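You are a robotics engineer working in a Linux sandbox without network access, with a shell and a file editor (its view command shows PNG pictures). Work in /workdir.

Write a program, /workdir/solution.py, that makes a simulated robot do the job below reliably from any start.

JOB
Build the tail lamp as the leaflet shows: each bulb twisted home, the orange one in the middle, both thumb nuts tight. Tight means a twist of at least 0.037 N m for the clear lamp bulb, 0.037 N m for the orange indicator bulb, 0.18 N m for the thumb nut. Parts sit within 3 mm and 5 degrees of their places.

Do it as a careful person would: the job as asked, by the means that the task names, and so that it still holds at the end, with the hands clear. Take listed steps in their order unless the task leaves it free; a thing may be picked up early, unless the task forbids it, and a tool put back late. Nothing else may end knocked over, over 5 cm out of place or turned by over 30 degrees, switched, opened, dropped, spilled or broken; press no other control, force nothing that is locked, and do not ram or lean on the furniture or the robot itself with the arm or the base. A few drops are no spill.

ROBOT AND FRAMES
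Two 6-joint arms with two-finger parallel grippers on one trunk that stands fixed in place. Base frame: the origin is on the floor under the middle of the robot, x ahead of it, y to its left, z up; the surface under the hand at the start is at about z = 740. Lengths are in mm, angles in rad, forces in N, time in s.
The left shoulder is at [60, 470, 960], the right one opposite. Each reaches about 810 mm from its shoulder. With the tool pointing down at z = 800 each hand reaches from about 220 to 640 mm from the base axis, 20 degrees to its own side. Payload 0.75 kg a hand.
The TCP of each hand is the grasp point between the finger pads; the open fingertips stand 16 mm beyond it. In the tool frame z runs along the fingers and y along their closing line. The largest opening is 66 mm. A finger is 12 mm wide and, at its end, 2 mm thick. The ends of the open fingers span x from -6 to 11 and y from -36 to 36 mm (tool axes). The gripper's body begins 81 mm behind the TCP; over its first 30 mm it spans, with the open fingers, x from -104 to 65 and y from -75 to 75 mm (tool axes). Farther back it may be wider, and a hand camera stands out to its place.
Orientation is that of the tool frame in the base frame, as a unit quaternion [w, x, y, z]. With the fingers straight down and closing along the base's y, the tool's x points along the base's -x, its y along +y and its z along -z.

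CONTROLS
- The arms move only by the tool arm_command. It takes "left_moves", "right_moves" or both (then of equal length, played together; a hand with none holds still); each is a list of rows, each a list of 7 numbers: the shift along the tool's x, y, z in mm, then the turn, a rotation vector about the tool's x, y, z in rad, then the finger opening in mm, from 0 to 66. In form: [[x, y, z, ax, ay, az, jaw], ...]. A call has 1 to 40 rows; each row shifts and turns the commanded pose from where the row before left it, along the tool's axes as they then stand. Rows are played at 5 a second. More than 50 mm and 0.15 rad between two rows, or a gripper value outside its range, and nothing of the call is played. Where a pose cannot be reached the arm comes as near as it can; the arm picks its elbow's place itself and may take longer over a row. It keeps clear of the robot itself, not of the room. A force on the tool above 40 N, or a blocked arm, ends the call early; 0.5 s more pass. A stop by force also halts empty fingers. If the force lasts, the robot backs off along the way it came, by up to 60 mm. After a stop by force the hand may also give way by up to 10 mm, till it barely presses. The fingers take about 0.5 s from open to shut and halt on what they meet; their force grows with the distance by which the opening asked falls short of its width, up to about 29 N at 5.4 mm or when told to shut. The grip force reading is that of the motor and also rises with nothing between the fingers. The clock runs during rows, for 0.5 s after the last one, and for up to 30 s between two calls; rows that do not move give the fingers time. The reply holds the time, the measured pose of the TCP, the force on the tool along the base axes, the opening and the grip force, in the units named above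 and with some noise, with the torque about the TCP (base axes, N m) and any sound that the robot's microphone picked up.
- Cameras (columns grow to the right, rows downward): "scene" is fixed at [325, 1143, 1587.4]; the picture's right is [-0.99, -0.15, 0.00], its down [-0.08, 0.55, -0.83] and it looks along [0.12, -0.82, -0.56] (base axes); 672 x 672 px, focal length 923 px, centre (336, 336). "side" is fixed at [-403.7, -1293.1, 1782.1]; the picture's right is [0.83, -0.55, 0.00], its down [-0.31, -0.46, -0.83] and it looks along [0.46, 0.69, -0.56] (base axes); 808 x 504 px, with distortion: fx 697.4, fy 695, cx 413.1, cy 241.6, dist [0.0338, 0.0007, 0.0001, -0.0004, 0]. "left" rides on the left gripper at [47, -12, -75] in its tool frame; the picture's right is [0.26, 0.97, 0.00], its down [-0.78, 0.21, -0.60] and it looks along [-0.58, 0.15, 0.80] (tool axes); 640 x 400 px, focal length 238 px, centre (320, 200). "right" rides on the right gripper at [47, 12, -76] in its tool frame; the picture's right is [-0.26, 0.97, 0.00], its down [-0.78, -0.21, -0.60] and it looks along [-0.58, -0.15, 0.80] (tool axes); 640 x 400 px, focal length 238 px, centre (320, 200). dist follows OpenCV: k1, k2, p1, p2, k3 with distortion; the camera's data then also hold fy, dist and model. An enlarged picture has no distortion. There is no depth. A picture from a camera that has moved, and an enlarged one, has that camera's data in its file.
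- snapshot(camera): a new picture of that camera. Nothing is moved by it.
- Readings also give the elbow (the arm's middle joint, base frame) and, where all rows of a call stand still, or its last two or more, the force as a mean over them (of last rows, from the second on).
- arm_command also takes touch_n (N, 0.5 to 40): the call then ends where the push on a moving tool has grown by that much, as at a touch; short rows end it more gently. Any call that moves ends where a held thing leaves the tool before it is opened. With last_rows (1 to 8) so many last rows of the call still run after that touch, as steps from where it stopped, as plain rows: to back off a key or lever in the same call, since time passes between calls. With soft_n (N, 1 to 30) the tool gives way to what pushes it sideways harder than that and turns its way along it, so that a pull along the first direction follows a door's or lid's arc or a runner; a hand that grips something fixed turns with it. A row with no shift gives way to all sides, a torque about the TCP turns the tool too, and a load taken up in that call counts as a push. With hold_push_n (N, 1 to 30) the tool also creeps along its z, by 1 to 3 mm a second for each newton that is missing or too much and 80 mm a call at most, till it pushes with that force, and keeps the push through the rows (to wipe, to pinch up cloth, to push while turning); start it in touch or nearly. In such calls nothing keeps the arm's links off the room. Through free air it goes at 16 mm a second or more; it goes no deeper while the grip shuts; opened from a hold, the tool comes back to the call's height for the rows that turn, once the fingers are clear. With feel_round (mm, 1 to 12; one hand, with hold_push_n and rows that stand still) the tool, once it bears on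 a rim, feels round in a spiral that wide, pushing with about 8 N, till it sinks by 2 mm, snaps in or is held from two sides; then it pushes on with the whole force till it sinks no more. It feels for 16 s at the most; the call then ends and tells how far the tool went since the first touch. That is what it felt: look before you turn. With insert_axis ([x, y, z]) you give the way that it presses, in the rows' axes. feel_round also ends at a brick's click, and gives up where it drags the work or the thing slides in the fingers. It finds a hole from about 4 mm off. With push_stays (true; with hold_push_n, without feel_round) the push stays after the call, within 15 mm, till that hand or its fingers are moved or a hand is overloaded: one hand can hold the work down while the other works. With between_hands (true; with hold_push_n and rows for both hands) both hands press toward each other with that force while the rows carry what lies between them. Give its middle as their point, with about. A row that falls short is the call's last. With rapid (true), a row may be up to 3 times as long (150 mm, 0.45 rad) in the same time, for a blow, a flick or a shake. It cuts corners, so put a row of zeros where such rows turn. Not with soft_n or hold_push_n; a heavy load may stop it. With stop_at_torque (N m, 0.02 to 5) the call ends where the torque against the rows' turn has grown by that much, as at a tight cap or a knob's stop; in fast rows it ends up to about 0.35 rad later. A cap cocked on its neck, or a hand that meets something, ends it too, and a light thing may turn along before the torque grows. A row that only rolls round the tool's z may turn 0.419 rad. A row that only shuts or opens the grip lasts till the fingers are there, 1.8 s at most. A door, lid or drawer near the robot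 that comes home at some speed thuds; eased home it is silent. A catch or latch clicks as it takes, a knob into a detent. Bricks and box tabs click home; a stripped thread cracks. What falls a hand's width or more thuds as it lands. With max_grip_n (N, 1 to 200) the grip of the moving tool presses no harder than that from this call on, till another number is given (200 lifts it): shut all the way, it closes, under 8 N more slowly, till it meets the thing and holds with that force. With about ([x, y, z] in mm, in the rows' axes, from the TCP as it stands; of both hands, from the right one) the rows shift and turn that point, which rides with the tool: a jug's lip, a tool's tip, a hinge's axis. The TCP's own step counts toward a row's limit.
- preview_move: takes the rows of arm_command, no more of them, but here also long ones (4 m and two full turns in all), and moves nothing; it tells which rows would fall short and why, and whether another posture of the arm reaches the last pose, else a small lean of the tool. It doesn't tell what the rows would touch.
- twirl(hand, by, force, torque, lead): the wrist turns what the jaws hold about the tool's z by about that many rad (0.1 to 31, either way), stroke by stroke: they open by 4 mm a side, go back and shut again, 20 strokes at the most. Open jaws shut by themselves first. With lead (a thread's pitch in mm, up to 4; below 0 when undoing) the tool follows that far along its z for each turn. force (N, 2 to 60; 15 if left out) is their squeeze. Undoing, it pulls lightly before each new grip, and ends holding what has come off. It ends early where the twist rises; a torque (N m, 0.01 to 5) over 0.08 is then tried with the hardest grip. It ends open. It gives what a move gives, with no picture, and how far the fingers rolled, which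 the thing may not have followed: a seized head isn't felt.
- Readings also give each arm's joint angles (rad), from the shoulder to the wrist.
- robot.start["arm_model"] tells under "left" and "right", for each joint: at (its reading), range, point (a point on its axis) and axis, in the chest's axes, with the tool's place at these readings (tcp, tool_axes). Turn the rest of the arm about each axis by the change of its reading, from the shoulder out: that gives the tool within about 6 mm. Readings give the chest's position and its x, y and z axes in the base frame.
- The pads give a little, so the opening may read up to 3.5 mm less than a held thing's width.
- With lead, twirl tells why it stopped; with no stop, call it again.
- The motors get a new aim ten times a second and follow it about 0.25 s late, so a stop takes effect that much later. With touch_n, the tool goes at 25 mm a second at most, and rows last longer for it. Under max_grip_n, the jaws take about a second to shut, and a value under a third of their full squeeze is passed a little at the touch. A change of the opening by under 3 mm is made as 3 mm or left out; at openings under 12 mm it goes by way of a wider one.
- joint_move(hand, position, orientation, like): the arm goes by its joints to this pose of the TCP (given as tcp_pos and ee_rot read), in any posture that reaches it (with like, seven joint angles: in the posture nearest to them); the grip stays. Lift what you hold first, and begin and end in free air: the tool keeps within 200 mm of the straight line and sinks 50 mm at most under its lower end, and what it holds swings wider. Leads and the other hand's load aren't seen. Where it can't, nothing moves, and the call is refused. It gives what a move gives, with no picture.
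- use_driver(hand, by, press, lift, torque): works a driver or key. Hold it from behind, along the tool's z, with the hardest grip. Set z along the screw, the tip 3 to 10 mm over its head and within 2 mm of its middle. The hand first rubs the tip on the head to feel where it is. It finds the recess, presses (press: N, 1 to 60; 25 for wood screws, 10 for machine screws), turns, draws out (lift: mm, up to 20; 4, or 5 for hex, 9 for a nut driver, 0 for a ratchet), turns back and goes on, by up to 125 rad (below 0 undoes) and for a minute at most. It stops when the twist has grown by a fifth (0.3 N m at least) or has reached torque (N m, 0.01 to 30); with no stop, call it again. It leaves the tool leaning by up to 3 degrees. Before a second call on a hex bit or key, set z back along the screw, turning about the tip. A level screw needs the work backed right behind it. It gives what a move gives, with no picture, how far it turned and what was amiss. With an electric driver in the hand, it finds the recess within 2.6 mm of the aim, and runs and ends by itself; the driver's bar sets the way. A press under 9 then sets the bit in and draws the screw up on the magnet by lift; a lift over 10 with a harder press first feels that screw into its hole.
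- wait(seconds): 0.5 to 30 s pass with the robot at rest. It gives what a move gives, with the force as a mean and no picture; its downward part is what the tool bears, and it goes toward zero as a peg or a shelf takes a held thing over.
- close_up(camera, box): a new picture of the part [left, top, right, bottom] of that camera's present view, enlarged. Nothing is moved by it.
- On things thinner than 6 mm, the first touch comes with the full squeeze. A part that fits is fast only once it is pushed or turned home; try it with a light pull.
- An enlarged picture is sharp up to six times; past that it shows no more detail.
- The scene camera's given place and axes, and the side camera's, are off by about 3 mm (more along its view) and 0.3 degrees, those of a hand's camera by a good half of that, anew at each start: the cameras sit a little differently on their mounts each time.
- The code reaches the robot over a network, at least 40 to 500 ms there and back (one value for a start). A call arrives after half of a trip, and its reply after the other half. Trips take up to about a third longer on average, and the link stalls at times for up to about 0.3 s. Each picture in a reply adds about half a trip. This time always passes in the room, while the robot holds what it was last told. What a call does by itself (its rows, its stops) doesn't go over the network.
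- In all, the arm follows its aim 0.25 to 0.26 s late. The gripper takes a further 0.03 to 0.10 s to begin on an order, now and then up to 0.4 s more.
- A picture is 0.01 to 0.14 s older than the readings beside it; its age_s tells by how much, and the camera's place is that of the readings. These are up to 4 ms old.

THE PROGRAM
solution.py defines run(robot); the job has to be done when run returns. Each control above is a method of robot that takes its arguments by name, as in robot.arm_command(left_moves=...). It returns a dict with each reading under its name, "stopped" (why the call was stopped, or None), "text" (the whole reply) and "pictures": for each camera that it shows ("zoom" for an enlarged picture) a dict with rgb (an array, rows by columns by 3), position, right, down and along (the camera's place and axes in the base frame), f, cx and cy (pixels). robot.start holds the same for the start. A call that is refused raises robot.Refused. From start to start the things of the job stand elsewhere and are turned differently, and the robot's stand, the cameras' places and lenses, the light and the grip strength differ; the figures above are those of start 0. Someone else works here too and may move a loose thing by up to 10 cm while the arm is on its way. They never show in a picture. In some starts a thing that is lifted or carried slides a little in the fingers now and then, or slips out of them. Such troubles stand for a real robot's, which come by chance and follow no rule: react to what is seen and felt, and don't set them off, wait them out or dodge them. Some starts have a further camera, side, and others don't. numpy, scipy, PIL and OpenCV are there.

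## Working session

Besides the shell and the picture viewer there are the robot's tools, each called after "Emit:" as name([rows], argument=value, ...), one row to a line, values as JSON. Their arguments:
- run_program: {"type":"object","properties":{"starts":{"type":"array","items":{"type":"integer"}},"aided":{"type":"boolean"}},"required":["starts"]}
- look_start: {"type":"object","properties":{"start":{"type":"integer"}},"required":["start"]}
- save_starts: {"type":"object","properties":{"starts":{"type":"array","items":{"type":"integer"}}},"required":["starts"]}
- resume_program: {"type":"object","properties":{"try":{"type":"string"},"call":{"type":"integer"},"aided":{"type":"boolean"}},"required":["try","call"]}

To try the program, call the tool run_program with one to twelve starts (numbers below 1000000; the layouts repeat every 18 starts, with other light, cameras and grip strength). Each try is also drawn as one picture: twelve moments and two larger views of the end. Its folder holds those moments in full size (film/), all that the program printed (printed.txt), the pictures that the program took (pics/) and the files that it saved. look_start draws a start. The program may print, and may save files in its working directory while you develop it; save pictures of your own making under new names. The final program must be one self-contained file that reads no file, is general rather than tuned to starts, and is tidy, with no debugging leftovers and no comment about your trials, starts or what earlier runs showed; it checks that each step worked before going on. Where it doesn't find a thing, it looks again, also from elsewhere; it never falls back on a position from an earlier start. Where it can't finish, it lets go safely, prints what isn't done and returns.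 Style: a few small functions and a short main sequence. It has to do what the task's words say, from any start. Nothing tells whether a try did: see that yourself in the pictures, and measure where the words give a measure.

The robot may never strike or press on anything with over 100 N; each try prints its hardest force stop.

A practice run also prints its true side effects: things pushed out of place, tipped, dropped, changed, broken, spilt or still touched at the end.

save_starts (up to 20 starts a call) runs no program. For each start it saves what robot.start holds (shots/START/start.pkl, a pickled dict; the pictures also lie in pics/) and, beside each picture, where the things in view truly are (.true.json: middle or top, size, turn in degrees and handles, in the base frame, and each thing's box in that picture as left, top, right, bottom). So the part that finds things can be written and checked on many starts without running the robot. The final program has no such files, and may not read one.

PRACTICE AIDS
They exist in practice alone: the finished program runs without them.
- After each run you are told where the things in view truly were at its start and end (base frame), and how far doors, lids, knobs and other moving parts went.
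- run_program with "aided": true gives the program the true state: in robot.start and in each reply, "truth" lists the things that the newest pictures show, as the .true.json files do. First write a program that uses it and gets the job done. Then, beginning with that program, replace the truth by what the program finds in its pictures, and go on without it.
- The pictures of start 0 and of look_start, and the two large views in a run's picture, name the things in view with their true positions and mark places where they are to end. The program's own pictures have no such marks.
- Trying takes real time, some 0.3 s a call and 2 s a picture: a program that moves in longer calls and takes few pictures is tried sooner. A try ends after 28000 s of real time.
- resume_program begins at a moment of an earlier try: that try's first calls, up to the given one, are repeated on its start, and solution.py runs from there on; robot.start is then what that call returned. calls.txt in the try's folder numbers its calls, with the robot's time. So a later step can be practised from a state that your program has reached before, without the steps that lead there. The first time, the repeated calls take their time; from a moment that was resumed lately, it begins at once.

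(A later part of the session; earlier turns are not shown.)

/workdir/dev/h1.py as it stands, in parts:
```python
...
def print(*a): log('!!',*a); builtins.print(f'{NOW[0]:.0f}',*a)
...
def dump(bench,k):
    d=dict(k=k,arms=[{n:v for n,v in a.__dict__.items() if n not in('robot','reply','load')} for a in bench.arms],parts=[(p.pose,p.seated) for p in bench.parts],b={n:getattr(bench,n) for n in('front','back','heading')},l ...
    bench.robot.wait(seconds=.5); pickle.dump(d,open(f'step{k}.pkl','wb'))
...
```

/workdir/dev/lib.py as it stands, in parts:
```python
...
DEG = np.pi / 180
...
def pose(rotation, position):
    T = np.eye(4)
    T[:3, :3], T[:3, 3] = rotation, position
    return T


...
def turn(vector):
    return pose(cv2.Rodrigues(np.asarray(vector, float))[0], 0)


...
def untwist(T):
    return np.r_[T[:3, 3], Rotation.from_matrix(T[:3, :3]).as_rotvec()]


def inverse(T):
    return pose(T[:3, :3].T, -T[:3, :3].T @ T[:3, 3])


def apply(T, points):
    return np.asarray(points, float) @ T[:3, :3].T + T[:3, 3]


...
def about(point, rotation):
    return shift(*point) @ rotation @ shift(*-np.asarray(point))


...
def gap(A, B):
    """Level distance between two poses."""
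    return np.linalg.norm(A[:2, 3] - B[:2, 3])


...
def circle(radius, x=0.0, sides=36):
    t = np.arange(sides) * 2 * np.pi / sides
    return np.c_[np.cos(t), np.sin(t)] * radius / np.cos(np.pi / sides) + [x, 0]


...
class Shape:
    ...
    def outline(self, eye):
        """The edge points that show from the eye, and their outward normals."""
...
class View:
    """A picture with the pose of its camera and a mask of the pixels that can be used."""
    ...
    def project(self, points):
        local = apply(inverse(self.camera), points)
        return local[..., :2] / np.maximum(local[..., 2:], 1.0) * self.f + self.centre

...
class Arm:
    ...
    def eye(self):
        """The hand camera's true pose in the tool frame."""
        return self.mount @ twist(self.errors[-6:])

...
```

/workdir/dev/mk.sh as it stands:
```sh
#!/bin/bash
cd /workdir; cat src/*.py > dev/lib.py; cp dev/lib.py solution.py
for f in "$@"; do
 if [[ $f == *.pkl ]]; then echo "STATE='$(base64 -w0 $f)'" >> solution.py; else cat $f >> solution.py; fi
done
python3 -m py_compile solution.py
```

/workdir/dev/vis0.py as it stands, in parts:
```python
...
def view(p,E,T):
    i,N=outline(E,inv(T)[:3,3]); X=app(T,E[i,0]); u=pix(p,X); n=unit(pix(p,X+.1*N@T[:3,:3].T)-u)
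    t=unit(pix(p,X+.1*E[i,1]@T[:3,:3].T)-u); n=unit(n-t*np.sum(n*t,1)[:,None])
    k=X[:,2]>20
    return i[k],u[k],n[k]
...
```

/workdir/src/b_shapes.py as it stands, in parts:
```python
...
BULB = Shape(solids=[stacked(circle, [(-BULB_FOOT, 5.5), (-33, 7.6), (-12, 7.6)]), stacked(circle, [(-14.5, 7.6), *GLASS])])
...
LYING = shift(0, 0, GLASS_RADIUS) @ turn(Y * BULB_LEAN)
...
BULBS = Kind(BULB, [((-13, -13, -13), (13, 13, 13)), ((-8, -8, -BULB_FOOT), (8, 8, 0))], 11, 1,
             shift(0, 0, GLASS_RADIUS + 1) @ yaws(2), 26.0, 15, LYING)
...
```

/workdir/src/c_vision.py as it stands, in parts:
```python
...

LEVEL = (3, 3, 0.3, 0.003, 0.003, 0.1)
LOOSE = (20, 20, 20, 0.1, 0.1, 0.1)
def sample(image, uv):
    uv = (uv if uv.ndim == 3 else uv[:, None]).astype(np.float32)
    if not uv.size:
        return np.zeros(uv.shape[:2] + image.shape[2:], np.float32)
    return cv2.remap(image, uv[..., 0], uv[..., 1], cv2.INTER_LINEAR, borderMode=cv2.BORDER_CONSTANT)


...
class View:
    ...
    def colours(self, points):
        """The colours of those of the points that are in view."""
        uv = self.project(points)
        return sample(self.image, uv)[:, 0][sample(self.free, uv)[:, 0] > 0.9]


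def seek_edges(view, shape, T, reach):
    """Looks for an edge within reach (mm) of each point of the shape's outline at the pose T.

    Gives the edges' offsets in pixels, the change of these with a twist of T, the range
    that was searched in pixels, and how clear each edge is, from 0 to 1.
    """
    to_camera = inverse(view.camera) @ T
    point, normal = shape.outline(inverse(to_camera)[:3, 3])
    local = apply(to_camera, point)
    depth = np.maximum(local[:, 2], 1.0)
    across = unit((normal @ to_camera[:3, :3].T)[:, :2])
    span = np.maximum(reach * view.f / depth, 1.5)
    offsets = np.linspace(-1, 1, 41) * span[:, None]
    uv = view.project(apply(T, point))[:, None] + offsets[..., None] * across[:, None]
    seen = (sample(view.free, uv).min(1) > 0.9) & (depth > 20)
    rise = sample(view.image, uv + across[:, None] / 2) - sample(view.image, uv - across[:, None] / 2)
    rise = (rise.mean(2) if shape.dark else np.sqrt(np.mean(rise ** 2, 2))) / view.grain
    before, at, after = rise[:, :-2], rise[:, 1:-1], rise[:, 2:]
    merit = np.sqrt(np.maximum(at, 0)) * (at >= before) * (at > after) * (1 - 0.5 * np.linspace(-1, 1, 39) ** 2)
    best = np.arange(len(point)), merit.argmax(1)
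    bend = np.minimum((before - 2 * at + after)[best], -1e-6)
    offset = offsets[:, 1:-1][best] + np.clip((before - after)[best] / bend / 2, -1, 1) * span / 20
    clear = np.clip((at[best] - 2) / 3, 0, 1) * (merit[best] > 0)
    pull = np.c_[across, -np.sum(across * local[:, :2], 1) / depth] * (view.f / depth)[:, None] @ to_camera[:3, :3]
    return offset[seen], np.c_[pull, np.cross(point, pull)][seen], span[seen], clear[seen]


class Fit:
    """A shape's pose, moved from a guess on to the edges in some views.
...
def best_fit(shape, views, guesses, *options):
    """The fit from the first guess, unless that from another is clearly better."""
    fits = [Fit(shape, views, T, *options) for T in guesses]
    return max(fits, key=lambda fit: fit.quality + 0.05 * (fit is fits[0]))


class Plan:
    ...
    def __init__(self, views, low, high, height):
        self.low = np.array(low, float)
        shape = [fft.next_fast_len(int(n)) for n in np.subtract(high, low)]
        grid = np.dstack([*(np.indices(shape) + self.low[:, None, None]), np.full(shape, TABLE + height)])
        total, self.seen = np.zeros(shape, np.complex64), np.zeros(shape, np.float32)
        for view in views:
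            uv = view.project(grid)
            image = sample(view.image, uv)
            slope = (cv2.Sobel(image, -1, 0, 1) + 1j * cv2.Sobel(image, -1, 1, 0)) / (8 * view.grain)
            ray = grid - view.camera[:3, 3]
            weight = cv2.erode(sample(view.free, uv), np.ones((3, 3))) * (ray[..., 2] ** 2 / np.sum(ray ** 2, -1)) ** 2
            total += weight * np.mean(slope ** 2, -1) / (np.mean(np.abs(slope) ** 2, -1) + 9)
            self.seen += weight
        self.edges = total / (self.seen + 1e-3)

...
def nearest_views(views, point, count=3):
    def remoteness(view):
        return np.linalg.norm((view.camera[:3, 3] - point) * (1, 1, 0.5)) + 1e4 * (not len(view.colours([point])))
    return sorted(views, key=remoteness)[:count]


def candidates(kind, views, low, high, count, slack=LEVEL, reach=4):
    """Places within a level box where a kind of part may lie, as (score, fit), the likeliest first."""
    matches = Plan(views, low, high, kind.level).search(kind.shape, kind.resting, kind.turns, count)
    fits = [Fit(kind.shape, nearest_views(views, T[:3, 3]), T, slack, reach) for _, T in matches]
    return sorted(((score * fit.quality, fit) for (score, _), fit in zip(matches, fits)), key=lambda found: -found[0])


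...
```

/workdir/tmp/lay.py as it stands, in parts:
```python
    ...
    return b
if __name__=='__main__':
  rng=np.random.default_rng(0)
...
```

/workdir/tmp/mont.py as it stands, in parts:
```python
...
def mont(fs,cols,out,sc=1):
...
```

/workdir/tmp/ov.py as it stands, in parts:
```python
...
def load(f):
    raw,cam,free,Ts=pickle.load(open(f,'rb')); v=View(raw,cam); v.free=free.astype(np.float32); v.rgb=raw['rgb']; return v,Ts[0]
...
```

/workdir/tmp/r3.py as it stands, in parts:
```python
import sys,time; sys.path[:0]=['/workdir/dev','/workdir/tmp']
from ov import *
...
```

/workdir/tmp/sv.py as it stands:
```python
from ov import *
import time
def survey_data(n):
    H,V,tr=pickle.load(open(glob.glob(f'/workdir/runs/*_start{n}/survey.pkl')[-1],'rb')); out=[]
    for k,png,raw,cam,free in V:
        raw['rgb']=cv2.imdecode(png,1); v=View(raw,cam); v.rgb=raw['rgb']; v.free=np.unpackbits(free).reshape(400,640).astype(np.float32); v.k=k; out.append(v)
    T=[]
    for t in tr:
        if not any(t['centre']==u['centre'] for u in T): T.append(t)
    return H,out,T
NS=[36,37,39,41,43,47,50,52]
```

```bash
cd /workdir && cut -c1-170 runs/039_start13/log.txt | grep -v settle | head -130
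```

```text
     0 == 0 survey housing (call 0)
    14   cand HOUSINGS [365.1  27. ] 0.88/0.97 0.51/0.64 0.39/0.60 #1
    80   cal left 12 [ 0.2 -0.2  0.1 -0.7  0.1  0.2]
   167   cal right 12 [ 0.3  0.1  0.3 -1.6  0.3  1.4]
   279   cand BEZELS [487.1 -15.2] 0.38/0.76 0.19/0.48 0.11/0.30 #2
   293   cand BLOCKS [ 346.4 -341.2] 0.61/0.92 0.28/0.60 0.27/0.53 #3
   303   cand NUTS [ 377.5 -187.1] 0.92/0.94 0.14/0.35 0.00/0.00 #4
   306   cand NUTS [ 409.6 -257.5] 0.92/0.94 0.12/0.37 0.05/0.18 #5
   325   cand LENSES [233.6 174.7] 0.57/0.90 0.09/0.37 0.02/0.12 #6
   330   cand LENSES [324.6 374.5] 0.54/0.82 0.10/0.48 0.05/0.31 #7
   337   cand LENSES [670.3  14.3] 0.10/0.39 0.06/0.30 0.05/0.27 #8
   342   cand LENSES [354.1 252.2] 0.57/0.94 0.07/0.42 0.04/0.21 #9
   362   cand BULBS [ 219.3 -355.7] 0.61/0.71 0.37/0.63 0.18/0.44 #10
   366   cand BULBS [248.6 -80.5] 0.60/0.85 0.27/0.45 0.21/0.42 #11
   372   cand BULBS [ 422.4 -340.9] 0.45/0.68 0.45/0.66 0.23/0.58 #12
   373 == 1 insert_bulb clear bulb (call 130)
   375   cand BULBS [ 441.  -357.3] 0.40/0.58 0.38/0.56 0.22/0.59 #13
   375   plan right q [ 0.1  1.1  1.2  0.4  1.4 -2.3] lean 36.0 None
   381   pick clear bulb q0.38 n27 at [ 441.7 -356.5  753.2] d [-0.2  1.  -0.1 -3.6 -0.9  0.6] true [ 432. -346.  751.] y-86 t80 #14
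   381 !! insert_bulb, clear bulb: the clear bulb is not seen where it should be
   396   cand HOUSINGS [363.7  25.5] 0.66/0.97 0.39/0.64 0.24/0.58 #15
   409   cand BULBS [ 439.6 -356.7] 0.48/0.66 0.48/0.63 0.05/0.15 #16
   409   plan right q [ 0.1  1.   1.2  0.4  1.4 -2.3] lean 36.0 None
   414   pick clear bulb q0.38 n28 at [ 440.3 -357.   753.1] d [ 0.1  0.2  0.7  0.3  0.1 -0.1] true [ 432. -346.  751.] y-86 t80 #17
   414 !! insert_bulb, clear bulb: the clear bulb is not seen where it should be
   429   cand HOUSINGS [363.5  25.4] 0.65/0.97 0.40/0.66 0.24/0.59 #18
   441   cand BULBS [ 423.7 -341.5] 0.49/0.66 0.43/0.59 0.17/0.45 #19
   441   plan right q [ 0.7  0.8  1.8 -1.   0.9 -1. ] lean 41.0 None
   448   pick clear bulb q0.64 n55 at [ 420.7 -339.6  753.1] d [ 0.7  0.3  3.4 -0.3  0.1  0.1] true [ 432. -346.  751.] y-86 t80 #20
   459   grip right 24.8 12.6
   461   refit_load clear bulb q0.89 n48 at [ 418.3 -342.6  776.9] d [ 0.6  1.3 -0.5  3.  -1.7  1.1] true [ 430. -348.  776.] y-88 t80 #21
   466   refit_load clear bulb q0.85 n48 at [354.4 -40.1 816. ] d [ 1.5  1.3  0.5 -0.3 -0.6 -0. ] true [357. -38. 806.] y-81 t1 #22
   466   refit_lamp housing q0.76 n142 at [363.4  25.1 740. ] d [-0.3  0.  -0.1  0.   0.  -0.1] true [365.  19. 763.] y80 t0 #23
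   489   lower [-0.9  0.4 -1.2  0.2 -0.2  0.3] Fz -1.5 q [ 0.7  0.9  1.3  0.8  0.9 -2. ]
   500   refit_lamp housing q0.93 n581 at [363.2  25.2 740. ] d [ 0.1  0.3 -0.   0.  -0.  -0.1] true [364.  19. 763.] y80 t0 #24
   500   confirm clear bulb q0.73 n95 at [351.5 -41.6 781.1] d [ 0.1  0.4 -1.  -0.5 -0.3  0. ] true [354. -40. 771.] y-81 t0 #25
   502 == 2 tighten clear bulb (call 190)
   521   grip left 7.3 28.4
   521   range right [ 1.   1.   1.1  0.   1.1 -2.7] 5.4 lean 0.0
   529   tighten clear bulb q0.56 n35 at [351.6 -41.3 780.9] d [ 0.3 -0.  -0.2  0.6  0.2 -0. ] true [354. -40. 771.] y-81 t0 #26
   562    stroke 11/0 6/1(w24.8 g19.0) 9/0 12/5 8/3 14/2 16/1 38/11 -11/-12 [1.1 1.4 1.9]
   573    stroke 13/12 45/17(w24.8 g19.0) -13/-17 [-1.4  1.1  0.9]
   591   refit_lamp housing q0.94 n584 at [360.2  22.7 740.3] d [-3.   2.5  0.2  0.1 -0.  -0.8] true [361.  16. 763.] y80 t0 #27
   591   confirm clear bulb q0.80 n103 at [347.6 -43.8 780. ] d [ 0.1  0.  -2.2  0.8  0.5 -0.1] true [350. -42. 770.] y-172 t0 #28
   592 == 3 insert_bulb orange bulb (call 236)
   596   cand BULBS [ 219.3 -356.1] 0.61/0.77 0.29/0.55 0.17/0.40 #29
   596   plan right q [ 0.7  0.5  2.2 -0.1  0.8 -0.9] lean 18.0 None
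   600   pick orange bulb q0.80 n71 at [ 219.2 -356.4  753. ] d [ 0.1  0.2 -0.3 -0.1  0.   0. ] true [ 223. -365.  751.] y-130 t80 #30
   611   grip right 24.8 12.4
   613   refit_load orange bulb q0.81 n51 at [ 217.5 -356.1  778.1] d [4.6 0.4 0.8 0.3 8.  0.2] true [ 222. -367.  781.] y-144 t80 #31
   620   refit_load orange bulb q0.85 n52 at [362.8  21.1 813.8] d [-0.3 -0.1  1.5 -0.3 -0.5  0.1] true [362.  23. 803.] y156 t8 #32
   620   refit_lamp housing q0.76 n122 at [360.3  23.2 739.9] d [ 0.5 -0.1 -0.3  0.1 -0.1  0. ] true [361.  16. 763.] y80 t0 #33
   653   lower [ -1.1  -0.1 -15.8  -0.2  -0.1   0.1] Fz 3.2 q [ 1.4  1.2  1.2 -1.5  1.1  2.3]
   653 !! insert_bulb, orange bulb: the orange bulb does not go into its socket
   681   lower [ 0.1  0.4 -0.7  0.3  0.1  0.1] Fz 1.7 q [1.1 0.9 1.3 0.2 0.8 2. ]
   699   cand HOUSINGS [360.2  23. ] 0.65/0.97 0.39/0.63 0.23/0.58 #34
   714   cand BULBS [259.1   4.7] 0.53/0.69 0.37/0.63 0.27/0.46 #35
   714   plan right q [1.  0.9 1.4 0.7 0.7 1.5] lean 27.0 None
   718   pick orange bulb q0.84 n73 at [259.8   4.2 753.1] d [ 0.2  0.4  0.8 -5.2 -0.   0.9] true [256.  14. 751.] y47 t80 #36
   728   grip right 24.8 12.7
   730   refit_load orange bulb q0.87 n52 at [257.3   1.5 770.3] d [ 1.3 -1.  -0.8  1.6  2.6  1.1] true [254.  12. 770.] y47 t80 #37
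   735   refit_load orange bulb q0.87 n52 at [379.7  24.7 831.2] d [-0.7 -0.4  1.3 -0.2 -1.4  0.1] true [382.  26. 822.] y150 t2 #38
   735   refit_lamp housing q0.72 n71 at [360.4  23.2 740.2] d [ 0.3 -0.1  0.1 -0.  -0.  -0.2] true [361.  16. 763.] y80 t0 #39
   760   lower [-0.  -0.2 -0.3 -0.  -0.2  0. ] Fz 1.3 q [ 1.3  1.1  1.2 -1.2  1.   2. ]
   773   refit_lamp housing q0.96 n379 at [360.4  23.  740.1] d [-0.1 -0.1 -0.1  0.1  0.1  0.1] true [361.  16. 763.] y80 t0 #40
   773   confirm orange bulb q0.69 n80 at [360.8  23.1 780.7] d [-0.  -0.5 -1.4  1.9  0.4  0.2] true [363.  25. 771.] y149 t0 #41
   775 == 4 tighten orange bulb (call 346)
   791   grip right 7.3 13.7
   791   range left [-1.   1.   0.9  0.   1.2 -2.7] 2.7 lean 0.0
   798   tighten orange bulb q0.61 n37 at [361.2  23.3 780.4] d [ 0.3 -0.3 -0.3 -1.8 -0.3 -0.5] true [363.  25. 771.] y149 t0 #42
   846    stroke 15/8 10/4(w24.8 g18.9) 9/7 10/5 9/3 10/12 17/11 33/13 46/22 -12/-7 [-1.5 -1.8  1.9]
   860    stroke 10/11 37/18(w24.8 g19.8) -7/-1 [-0.5 -1.  -0.7]
   879   refit_lamp housing q0.98 n433 at [362.8  25.5 740.5] d [ 2.8 -1.9  0.4 -0.  -0.1 -3.5] true [363.  19. 763.] y76 t0 #43
   879   confirm orange bulb q0.69 n91 at [363.4  25.4 779.6] d [ 0.1 -0.6 -2.9  1.9 -1.5 -0.2] true [365.  27. 770.] y56 t0 #44
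   879 !! tighten, orange bulb: the orange bulb sits 4 mm off its place
   883   cand HOUSINGS [362.9  25.5] 0.66/0.97 0.38/0.63 0.24/0.57 #45
   908   grip right 7.3 15.1
   908   range left [-1.   1.   0.9  0.   1.1 -2.7] 2.8 lean 0.0
   916   tighten orange bulb q0.54 n33 at [363.2  25.4 780.8] d [-0.1 -0.3 -1.3 -0.   0.  -0. ] true [365.  27. 770.] y56 t0 #46
   942    stroke 8/5 37/17(w24.8 g19.3) -11/-7 [-0.1 -1.   1.5]
   956    stroke 13/6 36/12(w24.8 g19.4) 46/12 -15/-5 [-2.5 -0.1 -2.9]
   969    stroke 12/9 36/22(w24.8 g19.1) 43/26 -12/-7 [ 2.5 -1.5  1.8]
   984    stroke 12/8 40/15(w24.8 g18.2) -11/-4 [-1.9 -1.8 -1.8]
  1004   refit_lamp housing q0.96 n417 at [365.7  25.2 740.3] d [ 0.4 -2.7  0.3 -0.  -0.1 -1.4] true [366.  19. 763.] y75 t0 #47
  1004   confirm orange bulb q0.73 n95 at [366.   25.3 779.6] d [ 0.2 -0.3 -2.7  1.7 -1.5  0.1] true [368.  27. 770.] y55 t0 #48
  1004 !! tighten, orange bulb: the orange bulb sits 4 mm off its place
  1008   cand HOUSINGS [365.3  25.6] 0.64/0.95 0.39/0.64 0.23/0.55 #49
  1033   grip right 7.3 19.4
  1033   range left [-1.   1.   0.9  0.   1.2 -2.7] 2.8 lean 0.0
  1040   tighten orange bulb q0.61 n37 at [365.3  25.1 780.4] d [-0.5 -0.1 -1.6 -0.   0.   0.1] true [368.  27. 770.] y54 t0 #50
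  1074    stroke 11/7 44/18(w24.4 g18.7) -10/-7 [-0.5 -0.8  0. ]
  1085    stroke 11/9 41/15(w24.8 g18.5) -8/-5 [-0.6  0.8 -1.5]
  1104   refit_lamp housing q0.97 n422 at [365.4  25.1 740.3] d [-0.4 -0.2  0.3 -0.  -0.  -0.3] true [366.  19. 763.] y75 t0 #51
  1104   confirm orange bulb q0.68 n89 at [365.9  25.1 779.5] d [ 0.2 -0.5 -2.8  2.1 -1.5  0. ] true [368.  27. 770.] y54 t0 #52
  1104 !! tighten, orange bulb: the orange bulb sits 4 mm off its place
  1109   cand HOUSINGS [365.5  25.2] 0.63/0.94 0.39/0.64 0.23/0.57 #53
  1134   grip right 7.3 20.3
  1134   range left [-1.   1.1  0.9  0.   1.2 -2.7] 2.8 lean 0.0
  1141   tighten orange bulb q0.59 n36 at [365.8  25.8 780.5] d [ 0.6 -0.2 -1.6  0.  -0.  -0.2] true [368.  27. 770.] y54 t0 #54
  1163    stroke 8/9 36/16(w24.4 g18.9) -18/-9 [ 0.1 -2.1  1.6]
  1177    stroke 18/10 38/13(w24.8 g19.8) 48/21 -15/-10 [ 1.3 -0.  -0.2]
  1189    stroke 14/4 43/12(w24.8 g19.4) -12/-9 [-2.5 -2.3  0.2]
  1208   refit_lamp housing q0.94 n415 at [368.4  25.7 740.5] d [ 1.3 -2.7  0.5 -0.  -0.  -2. ] true [368.  19. 763.] y73 t0 #55
  1208   confirm orange bulb q0.67 n89 at [368.8  25.6 780. ] d [ 0.  -0.4 -2.6  1.7 -0.7  0. ] true [371.  27. 770.] y52 t0 #56
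  1210 == 5 insert_bulb clear bulb (call 590)
  1226   cand BULBS [249.1 -80.5] 0.42/0.66 0.26/0.45 0.22/0.49 #57
  1226   plan right q [0.9 0.7 1.8 1.1 0.5 1.7] lean 27.0 None
  1234   pick clear bulb q0.83 n74 at [249.1 -80.  753.2] d [-0.1 -0.1 -0.5  0.4  0.1 -0.1] true [252. -68. 751.] y131 t80 #58
  1244   grip right 24.8 12.8
  1245   refit_load clear bulb q0.87 n52 at [247.5 -80.9 774.2] d [ 2.4 -1.3  1.3  0.4  0.7  0.6] true [251. -69. 773.] y131 t80 #59
  1251   refit_load clear bulb q0.88 n52 at [406.8  92.5 836. ] d [-0.1  0.3  1.5 -0.3 -0.2 -0. ] true [409.  94. 826.] y-145 t1 #60
  1251   refit_lamp housing q0.52 n37 at [364.8  27.4 740.5] d [ 0.5  4.  -0.  -0.  -0.  -1.5] true [368.  19. 763.] y73 t0 #61
  1268   lower [-1.3  0.7 -0.  -0.5 -0.1  0.5] Fz 4.7 q [ 1.3  1.3  0.8 -1.1  0.9  1.7]
  1279   refit_lamp housing q0.97 n456 at [368.1  25.9 740.2] d [-0.3 -3.7 -0.3  0.1  0.1  1.6] true [368.  19. 763.] y73 t0 #62
  1279   confirm clear bulb q0.82 n103 at [388.7  90.4 780.7] d [-0.4 -1.9 -1.9 -1.5 -2.8  1.7] true [391.  92. 771.] y-147 t0 #63
  1281 == 6 tighten clear bulb (call 628)
  1300   grip right 7.3 16.5
  1300   range left [-0.9  0.9  1.2  0.   1.  -2.7] 5.4 lean 0.0
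  1307   tighten clear bulb q0.68 n43 at [390.2  89.6 779.5] d [-0.4 -1.7 -1.2  1.7  2.8  0.1] true [391.  92. 771.] y-147 t0 #64
  1342    stroke 9/7 9/2(w24.8 g19.7) 20/14 8/2 10/1 11/3 19/7 29/11 40/11 -20/-11 [ 1.1 -1.2  2.1]
  1352    stroke 19/8 44/23(w24.8 g19.5) -18/-10 [-0.5  0.1 -1.6]
  1371   refit_lamp housing q0.95 n233 at [369.8  25.5 740.3] d [ 0.1 -1.7  0.1 -0.  -0.  -0.9] true [370.  19. 763.] y72 t0 #65
  1371   confirm clear bulb q0.83 n108 at [391.3  89.9 780.5] d [ 0.1  0.  -1.8 -0.8  3.2 -0. ] true [393.  91. 770.] y122 t0 #66
  1373 == 7 seat_lens red lens (call 677)
  1376   cand LENSES [233.5 174.6] 0.64/0.91 0.06/0.30 0.01/0.05 #67
  1376   plan left q [-0.9  0.7  1.7 -0.2  1.  -0.5] lean 18.0 None
  1380   pick red lens q0.75 n297 at [233.6 174.9 739.1] d [ 0.   0.3 -0.4 -0.   0.  -0.1] true [236. 176. 762.] y76 t0 #68
  1388   grip left 55.8 18.8
  1389   refit_load red lens q0.82 n253 at [230.5 179.9 761.2] d [-0.4  0.4  0.7 -0.7 -0.3 -0.3] true [233. 181. 785.] y76 t1 #69
  1394   refit_load red lens q0.91 n283 at [352.6 -35.2 813.3] d [-0.7 -0.7  0.3 -0.   0.7  0.1] true [355. -33. 837.] y162 t1 #70
```

```bash
cd /workdir && ls -l --time-style=full-iso runs/039_start13/{solution.py,log.txt,film.png} | cut -c30-; awk '$1>=1390 && $1<=1770' runs/039_start13/log.txt | grep -E "bezel|BEZEL|confirm|!!" | cut -c1-170; echo; awk '$1>=690 && $1<=860' runs/039_start4/log.txt | grep -E "stroke|~~|range|confirm|grip"| cut -c1-170;  awk '$1>=1255 && $1<=1345' runs/039_start4/log.txt | cut -c1-170; grep -h "settle" runs/039_start*/log.txt | awk '{print $4}' | sort -n | uniq -c | tr '\n' ' '
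```

```text
843 1970-01-01 00:00:00.000000000 +0000 runs/039_start13/film.png
250 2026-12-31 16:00:37.625409639 +0000 runs/039_start13/log.txt
344 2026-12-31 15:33:26.705350030 +0000 runs/039_start13/solution.py
  1427   confirm red lens q0.84 n656 at [345.8 -36.9 755.9] d [ 1.8  3.5 -0.2  0.2 -0.3 -0.5] true [348. -36. 778.] y161 t0 #73
  1480   confirm orange lens q0.73 n565 at [365.9  29.9 756.1] d [ 1.7  2.4 -0.1 -0.1  0.   0.4] true [368.  31. 778.] y-108 t0 #80
  1543   confirm clear lens q0.64 n499 at [385.6  95.8 755.7] d [ 1.3  2.2 -0.7  0.3 -0.9  0.4] true [388.  97. 778.] y72 t0 #87
  1544 == 10 lay_bezel bezel (call 796)
  1559   cand BEZELS [487.6 -14.8] 0.36/0.68 0.15/0.39 0.08/0.26 #88
  1569   pick bezel q0.62 n140 at [488.1 -14.9 739.6] d [-0.1 -0.5 -0.2  0.  -0.1 -0.1] true [490. -13. 744.] y-89 t0 #89
  1586   refit_load bezel q0.29 n63 at [481.4 -20.8 746.4] d [-0.2  0.8 -0.3 -1.3 -0.6  0. ] true [484. -19. 752.] y-90 t1 #90
  1586 !! lay_bezel, bezel: the bezel is not seen where it should be
  1629   cand BEZELS [505.1 -70.1] 0.31/0.65 0.12/0.35 0.07/0.24 #92
  1639   pick bezel q0.60 n135 at [505.1 -70.1 739.8] d [-0.1  0.  -0.1  0.  -0.1  0.1] true [507. -68. 744.] y-89 t0 #93
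  1653   refit_load bezel q0.39 n85 at [498.7 -73.6 753. ] d [-0.2  0.8 -0.1 -1.  -0.9  0.1] true [501. -72. 758.] y-90 t1 #94
  1653 !! lay_bezel, bezel: the bezel is not seen where it should be
  1705   cand BEZELS [503.9 -70.2] 0.30/0.63 0.11/0.32 0.08/0.25 #96
  1728   cand BEZELS [504.1 -70.2] 0.32/0.67 0.11/0.34 0.09/0.30 #97
  1738   pick bezel q0.58 n132 at [504.1 -70.2 740. ] d [-0.   0.1  0.1 -0.   0.   0.1] true [506. -68. 744.] y-90 t0 #98
  1761   refit_load bezel q0.44 n96 at [501.2 -74.5 757.3] d [ 0.6 -0.4 -0.7  0.8  0.4 -0.1] true [504. -72. 763.] y-90 t1 #99
  1761 !! lay_bezel, bezel: the bezel is not seen where it should be

   701   grip right 7.2 16.8
   701   range left [-0.9  1.2  0.6 -0.1  1.3 -2.7] 2.7 lean 0.0
   708   tighten orange bulb q0.75 n47 at [426.   24.5 780.7] d [ 0.5 -0.5  0.4 -1.9  0.7 -0.1] true [418.  17. 771.] y-152 t0 #32
   753    stroke 8/10 6/6(w24.7 g19.9) 11/8 8/9 13/9 13/4 15/7 42/10 -12/-4 [-1.7  0.6  0.3]
   771   ~~ stopped in row 3 (left hand): the held thing left the tool; the commanded pose is now the measured one 
   771    stroke 14/11 29/13(w24.7 g20.3) 35/17 38/13 23/12 17/7 [ 6.  6. -1.]
   771 !! tighten, orange bulb: stopped in row 3 (left hand): the held thing left the tool; the commanded pose is now the measured one
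   816   grip right 7.2 15.5
   816   range left [-0.9  1.2  0.6 -0.1  1.3 -2.7] 2.7 lean 0.0
   824   tighten orange bulb q0.72 n43 at [434.3  28.4 779.8] d [ 0.3 -1.  -2.2 -0.  -0.  -0.4] true [427.  21. 770.] y117 t0 #34
   850    stroke 9/11 35/13(w24.5 g20.3) -10/-0 [-0.6 -1.8  6.2]
  1258   cand LENSES [555.6 247.3] 0.52/0.90 0.02/0.13 0.02/0.11 #61
  1258   plan left q [-0.4  1.   1.1 -0.2  0.9  0.9] lean 9.0 None
  1264   pick clear lens q0.86 n342 at [555.8 247.3 739.2] d [ 0.   0.2 -0.2 -0.  -0.1 -0.1] true [552. 239. 762.] y-155 t0 #62
  1276     settle left 5x [-0.5  0.2  1.4  0.2 -0.1 -0.3] Fz -5.2
  1277   grip left 55.7 19.7
  1279   refit_load clear lens q0.75 n245 at [553.7 248.5 764.1] d [ 0.2 -0.7 -0.5 -0.2 -0.1  0.1] true [550. 241. 788.] y-156 t0 #63
  1283   refit_load clear lens q0.85 n279 at [427.1 102.8 808.6] d [ 0.9 -0.2  0.9  0.2 -0.3  0.1] true [421.  96. 831.] y-179 t1 #64
  1283   refit_lamp housing q0.76 n28 at [431.2  31.9 740.1] d [-0.4 -0.4 -0.   0.   0.   0.1] true [424.  17. 763.] y90 t0 #65
  1294     settle left 1x [-0.5  0.3 -1.1 -0.1  0.3 -0. ] Fz 3.0
  1298     settle left 3x [-0.  -0.3  0.5 -0.3  0.2 -0.1] Fz 3.2
  1306     settle left 6x [ 0.5  0.1  0.9 -0.  -0.1 -0.2] Fz -5.1
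  1320   refit_lamp housing q0.93 n70 at [433.7  28.6 740.1] d [-3.3 -2.4 -0.  -0.   0.  -0.7] true [427.  13. 763.] y90 t0 #66
  1320   confirm clear lens q0.64 n488 at [431.6  95.2 758. ] d [-4.5 -1.5  1.8  3.7  1.  -0.3] true [426.  89. 781.] y-180 t6 #67
  1320 !! seat_lens, clear lens: the clear lens sits 5 mm off its place
  1326   cand HOUSINGS [434.   28.2] 0.64/0.84 0.42/0.67 0.32/0.54 #68
  1330   cand LENSES [430.4  95.5] 0.22/0.42 0.16/0.33 0.10/0.35 #69
      2 1x      11 2x      22 3x      18 4x       8 5x       5 6x       2 7x       3 8x       2 9x       4 10x       1 11x       1 12x       1 14x       1 20x 
```

```bash
cd /workdir && cat > tmp/fv.py <<'E'
"""fv.py cols crop run:num ...  -> tmp/a.png"""
import sys,pickle,glob,os; sys.path[:0]=['/workdir/dev','/workdir/tmp']
import lib; from lib import *; from mont import mont
np.set_printoptions(precision=1,suppress=True,linewidth=200)
def dv(A,B): return untwist(inverse(A)@B)*[1,1,1,57.3,57.3,57.3]
class D(dict): __getattr__=dict.get
def ld(f):
    if ':' in f: r,n=f.split(':'); f=glob.glob(f'/workdir/runs/{r.replace("_","_start")}/f{int(n):03d}_*.pk')[0]
    d=D(pickle.load(open(f,'rb'))); V=[]
    for raw,cam,free in d.views:
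        raw['rgb']=cv2.imdecode(raw['rgb'],1); v=View(raw,cam); v.rgb=raw['rgb']; v.free=np.unpackbits(free)[:v.free.size].reshape(v.free.shape).astype(np.float32); V.append(v)
    d['views']=V; d['S']=getattr(lib,d.shape); d['id']=f.split('/')[-2].replace('start','')+':'+str(int(os.path.basename(f)[1:4])); return d
def draw(v,shape,T,size=320,txt='',margin=1.35,dots=True):
    P,N=shape.outline(apply(inverse(T),v.camera[:3,3])); U=v.project(apply(T,P)); Uc=np.clip(U,0,v.free.shape[::-1]); c=(Uc.min(0)+Uc.max(0))/2; sc=size/(np.ptp(Uc,axis=0).max()*margin)
    im=v.rgb[:,:,::-1].copy(); im[v.free<.5]=im[v.free<.5]*.7+[50,0,0]
    M=np.c_[np.eye(2)*sc,size/2-c*sc]; im=cv2.warpAffine(im,M,(size,size),flags=cv2.INTER_CUBIC)
    for u in (U*sc+M[:,2])[:len(U)*dots]:
        if np.abs(u).max()<5000: cv2.circle(im,tuple(int(round(x)) for x in u),1,(0,255,0),-1)
    cv2.putText(im,txt,(3,14),0,.5,(0,255,255),1); return im
def files(pat): return sorted(glob.glob('/workdir/runs/'+pat+'.pk'))
if __name__=='__main__':
    mont([draw(v,d.S,d.pose,int(sys.argv[2]),f'{d.id} q{d.q:.2f}') for d in map(ld,sys.argv[3:]) for v in d.views],int(sys.argv[1]),'/workdir/tmp/a.png')
E
python3 tmp/fv.py 4 320 039_13:{12,13,14,20,44,61,32}
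```

```text
(no output)
```

View /workdir/tmp/a.png

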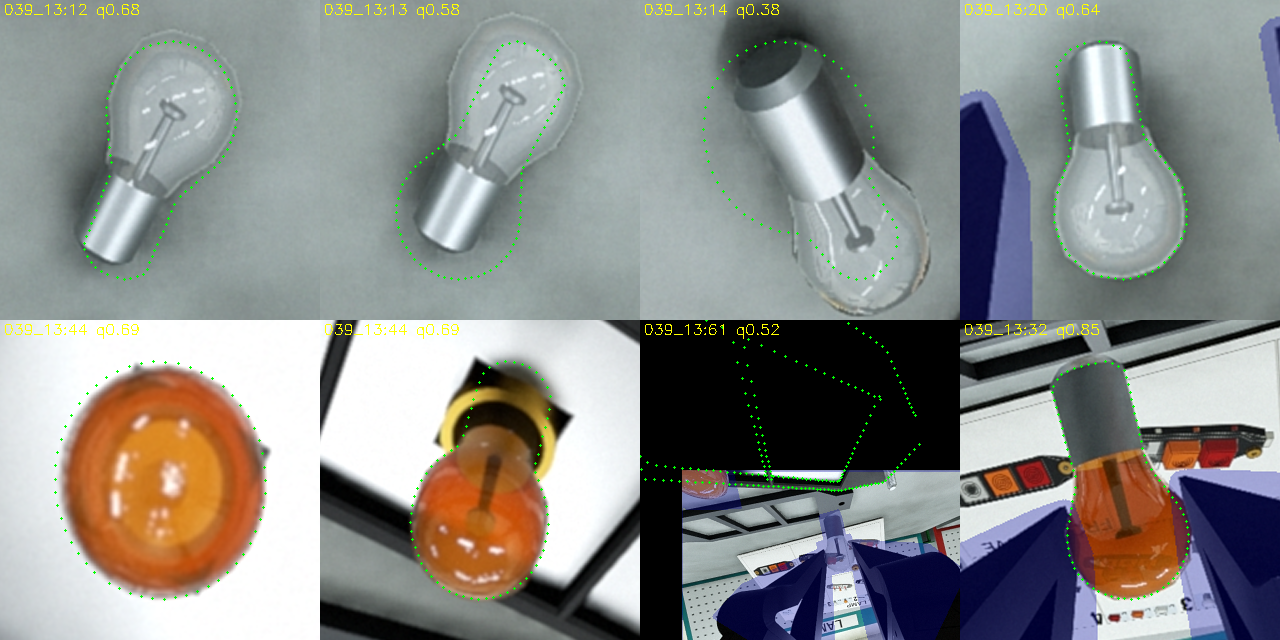

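```bash
cd /workdir && python3 tmp/fv.py 3 460 039_13:{88,89,90} 039_4:{67,65}
```

```text
(no output)
```

View /workdir/tmp/a.png

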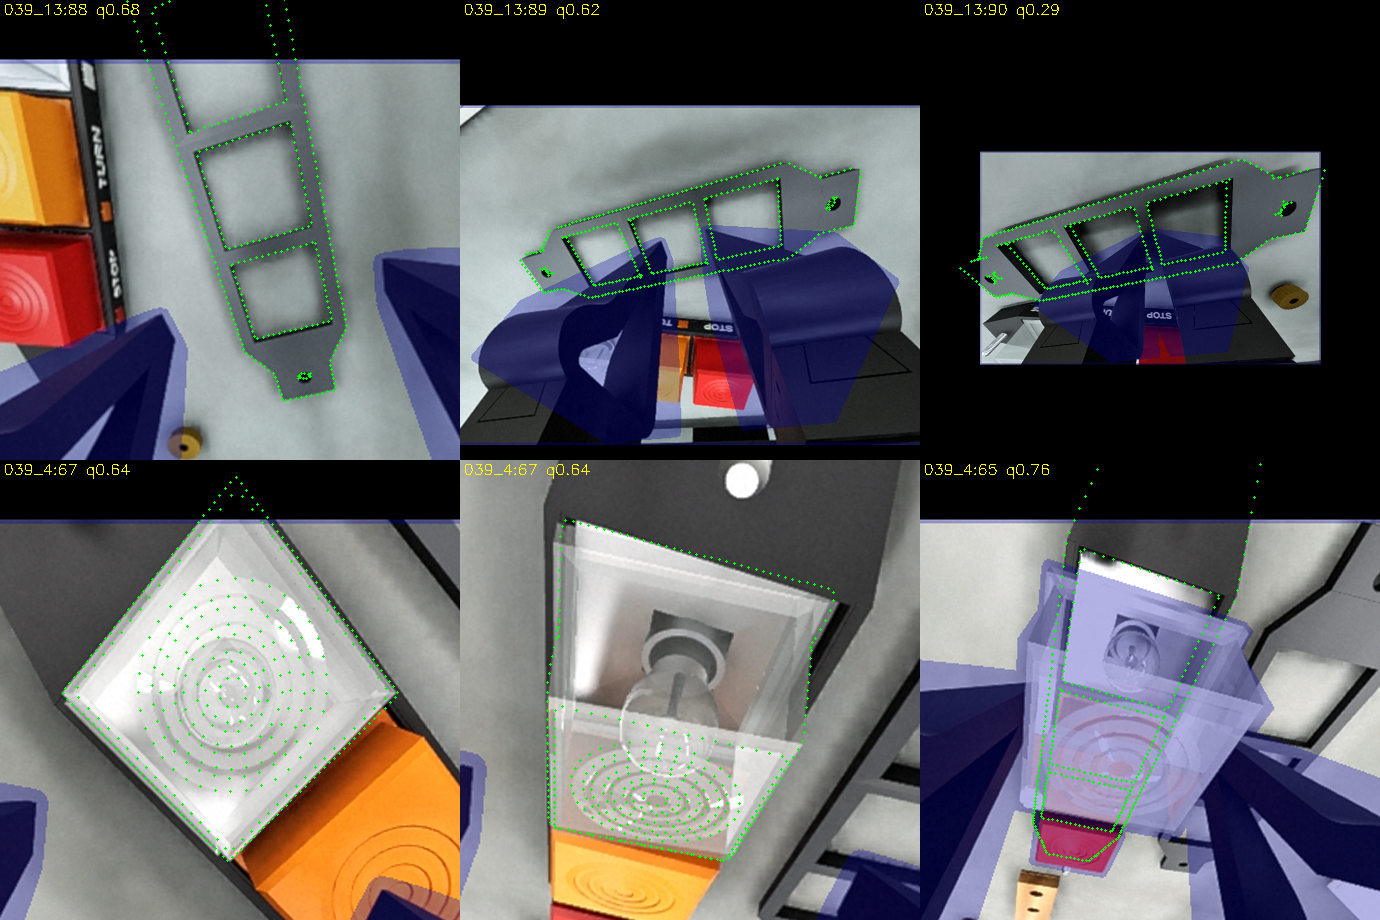

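```bash
cd /workdir && python3 - <<'E'
s=open('src/c_vision.py').read()
s=s.replace('''    clear = np.clip((at[best] - 2) / 3, 0, 1) * (merit[best] > 0)
''','''    shading = np.abs(slope(uv[:, 1:-1][best][:, None], np.maximum(SOFT * view.f / depth, 10))[:, 0])
    clear = np.clip((at[best] - KS * shading - 1.5) / 2.5, 0, 1) * (merit[best] > 0)
''').replace('''    rise = sample(view.image, uv + across[:, None] / 2) - sample(view.image, uv - across[:, None] / 2)
    rise = (rise.mean(2) if shape.dark else np.sqrt(np.mean(rise ** 2, 2))) / view.grain
''','''
    def slope(places, width):
        half = (across * width[:, None] / 2)[:, None]
        step = (sample(view.image, places + half) - sample(view.image, places - half)) / view.grain
        return (step.mean(2) if shape.dark else np.sqrt(np.mean(step ** 2, 2))) / width[:, None]

    rise = slope(uv, np.ones(len(uv)))
    rise = rise - KM * np.clip(slope(uv, np.maximum(SOFT * view.f / depth, 10)), 0, np.abs(rise))
''').replace("LEVEL = (3,","SOFT, KS, KM, KP = 5, 0, 0, 0\nLEVEL = (3,")
s=s.replace('''            ray = grid - view.camera''','''            if KP:
                size = np.abs(slope)
                slope *= np.clip(1 - KP * np.hypot(*(cv2.blur(s, (7, 7)) for s in (slope.real, slope.imag))) / (size + 1e-6), 0, 1) * 2
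            ray = grid - view.camera''')
open('src/c_vision.py','w').write(s)
E
dev/mk.sh dev/h1.py; cd tmp; cat > b1.py <<'E'
from fv import *
from sv import survey_data,NS
# reference bulb poses from many views
out=[]
lib.KM=1; lib.KP=1
ims=[]
for n in NS:
    H,V,tr=survey_data(n)
    for t in tr:
        if t['name'].endswith('bulb'):
            c=np.array(t['centre']); W=nearest_views(V,c,6); C=candidates(BULBS,W,c[:2]-70,c[:2]+70,4)
            f=max((Fit(BULB,W,g.pose@inverse(LYING)@turn(Z*a)@LYING) for _,g in C for a in(-.15,0,.15)),key=lambda f:f.quality)
            ims.append(draw(W[0],BULB,f.pose,160,f'{n} {f.quality:.2f}'))
            out+=[(t['name'],v.rgb,v.f,v.centre,v.camera,v.free>0,f.pose) for v in W[:3]]
pickle.dump(out,open('bulbs.pk','wb')); mont(ims,8,'a.png')
E
python3 b1.py
```

```text
(no output)
```

View /workdir/tmp/a.png

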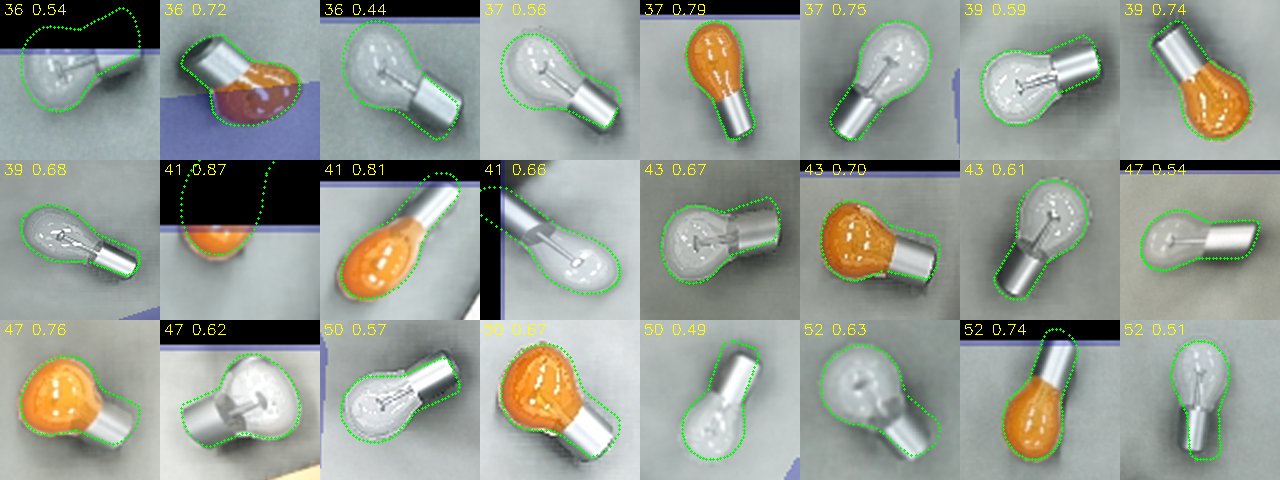

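```bash
cd /workdir/tmp; cat > b2.py <<'E'
from fv import *
S=[]
for name,rgb,f,c,cam,free,T in pickle.load(open('bulbs.pk','rb')):
    v=View(dict(rgb=rgb,f=f,cx=c[0]+.5,cy=c[1]+.5),cam); v.free=free.astype(np.float32)
    if 'clear' in name and len(v.colours(apply(T,BULBS.points)))==len(BULBS.points): S.append((v,T))
C=[ld(f) for f in files('039_*/f*_cand_BULB')]; P=[d for d in map(ld,files('039_*/f*_pick_BULB')) if d.q>.6]
S2=[]
for d in C:
    m=[p for p in P if p.id[:6]==d.id[:6] and gap(p.pose,d.pose)<35]
    if m: S2.append((d.views[0],m[0].pose))
print(len(S),len(S2))
def stem():
    L=[]
    for z in np.arange(-14,-2,1.5):
        for s in(-1,1): L.append([[0,s*1.0,z],Z,Y*s,-Y*s/2])
    for a in np.arange(-60,61,15)*DEG: r=np.array([-np.cos(a),np.sin(a),0]); L.append([r*7.6-Z*16,np.cross(Z,r),Z,-Z/2])
    return np.array(L,float)
base=BULB.lines
for KM,KS,KP,st,multi in[(0,0,0,0,0),(1,0,1,0,0),(0,1,1,0,0),(1,0,0,0,0),(1,0,1,0,1),(1,0,1,1,0),(1,0,1,1,1)]:
    lib.KM,lib.KS,lib.KP=KM,KS,KP; BULB.lines=stem() if st else base; s=''
    for set_ in(S,S2):
        R=[]
        for v,T in set_:
            c=T[:2,3]+[3,-5]; r=candidates(BULBS,[v],c-83,c+83,3)
            if multi: r=sorted([(sc/(f.quality+1e-9)*(g:=best_fit(BULB,[v],[f.pose@about([0,0,z],turn(X*a)) for a,z in((0,0),(.15,-15),(-.15,-15))])).quality,g) for sc,f in r],key=lambda x:-x[0])
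            d=dv(T,r[0][1].pose); wrong=[sc for sc,f in r if gap(f.pose,T)>8 or abs(dv(T,f.pose)[3])>30]
            R.append((np.linalg.norm(d[:3]),np.linalg.norm(d[3:]),r[0][0],max(wrong+[0])))
        R=np.array(R); ok=(R[:,0]<4)&(R[:,1]<15); s+=f' | bad {np.sum(~ok)} err {R[ok,0].mean():.2f} {R[ok,1].mean():.1f} score {R[ok,2].min():.2f} {R[ok,2].mean():.2f} ratio {np.median(R[:,3]/R[:,2]):.2f} {np.max((R[:,3]/R[:,2])[ok]):.2f}'
    print((KM,KS,KP,st,multi),s)
E
python3 b2.py
```

```text
25 16
(0, 0, 0, 0, 0)  | bad 12 err 1.29 5.1 score 0.32 0.52 ratio 0.88 0.98 | bad 3 err 0.87 12.3 score 0.47 0.55 ratio 0.69 0.97
(1, 0, 1, 0, 0)  | bad 6 err 1.49 4.3 score 0.20 0.39 ratio 0.65 0.89 | bad 4 err 0.62 11.8 score 0.35 0.46 ratio 0.37 0.75
(0, 1, 1, 0, 0)  | bad 7 err 1.39 4.6 score 0.21 0.37 ratio 0.56 0.87 | bad 3 err 1.03 11.9 score 0.23 0.42 ratio 0.36 0.52
(1, 0, 0, 0, 0)  | bad 6 err 1.44 4.1 score 0.27 0.45 ratio 0.66 0.96 | bad 1 err 1.07 12.6 score 0.26 0.45 ratio 0.42 0.84
(1, 0, 1, 0, 1)  | bad 7 err 1.20 3.9 score 0.24 0.40 ratio 0.58 0.95 | bad 3 err 0.83 11.9 score 0.22 0.47 ratio 0.37 0.78
(1, 0, 1, 1, 0)  | bad 4 err 1.42 5.1 score 0.19 0.31 ratio 0.54 0.93 | bad 4 err 0.54 11.9 score 0.23 0.39 ratio 0.33 0.66
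(1, 0, 1, 1, 1)  | bad 5 err 1.43 4.6 score 0.20 0.32 ratio 0.57 0.90 | bad 5 err 0.57 11.1 score 0.27 0.41 ratio 0.33 0.81
```

```bash
cd /workdir/tmp; sed -i 's/np.linalg.norm(d\[3:\])/np.linalg.norm(d[3:5])/; s/bad {np.sum(~ok)}/bad {np.sum(~ok)} flip {np.sum(R[:,1]>40)}/; s/(R\[:,1\]<15)/(R[:,1]<8)/' b2.py; python3 b2.py; cat > b3.py <<'E'
from fv import *
lib.KM=lib.KP=1; ims=[]
for f in files('039_*/f*_cand_BULB'):
    d=ld(f); c=d.pose[:2,3]; s,g=candidates(BULBS,d.views,c-83,c+83,3)[0]; ims.append(draw(d.views[0],BULB,g.pose,210,f'{d.id} {s:.2f} {g.quality:.2f}',1.2))
mont(ims,6,'a.png')
E
python3 b3.py
```

```text
25 16
(0, 0, 0, 0, 0)  | bad 14 flip 8 err 1.44 4.0 score 0.32 0.50 ratio 0.88 0.98 | bad 3 flip 1 err 0.87 2.5 score 0.47 0.55 ratio 0.69 0.97
(1, 0, 1, 0, 0)  | bad 10 flip 0 err 1.57 2.6 score 0.20 0.38 ratio 0.65 0.89 | bad 4 flip 0 err 0.62 3.2 score 0.35 0.46 ratio 0.37 0.75
(0, 1, 1, 0, 0)  | bad 10 flip 0 err 1.43 3.4 score 0.21 0.36 ratio 0.56 0.87 | bad 3 flip 0 err 1.03 2.8 score 0.23 0.42 ratio 0.36 0.52
(1, 0, 0, 0, 0)  | bad 10 flip 2 err 1.51 2.5 score 0.27 0.43 ratio 0.66 0.96 | bad 0 flip 0 err 1.05 2.9 score 0.26 0.45 ratio 0.42 0.84
(1, 0, 1, 0, 1)  | bad 9 flip 1 err 1.32 2.7 score 0.24 0.40 ratio 0.58 0.95 | bad 2 flip 0 err 0.79 2.5 score 0.22 0.46 ratio 0.37 0.78
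(1, 0, 1, 1, 0)  | bad 9 flip 1 err 1.44 3.2 score 0.19 0.32 ratio 0.54 0.93 | bad 3 flip 0 err 0.52 2.8 score 0.23 0.39 ratio 0.33 0.66
(1, 0, 1, 1, 1)  | bad 10 flip 1 err 1.63 2.4 score 0.20 0.31 ratio 0.57 0.90 | bad 2 flip 0 err 0.53 1.7 score 0.27 0.41 ratio 0.33 0.81
```

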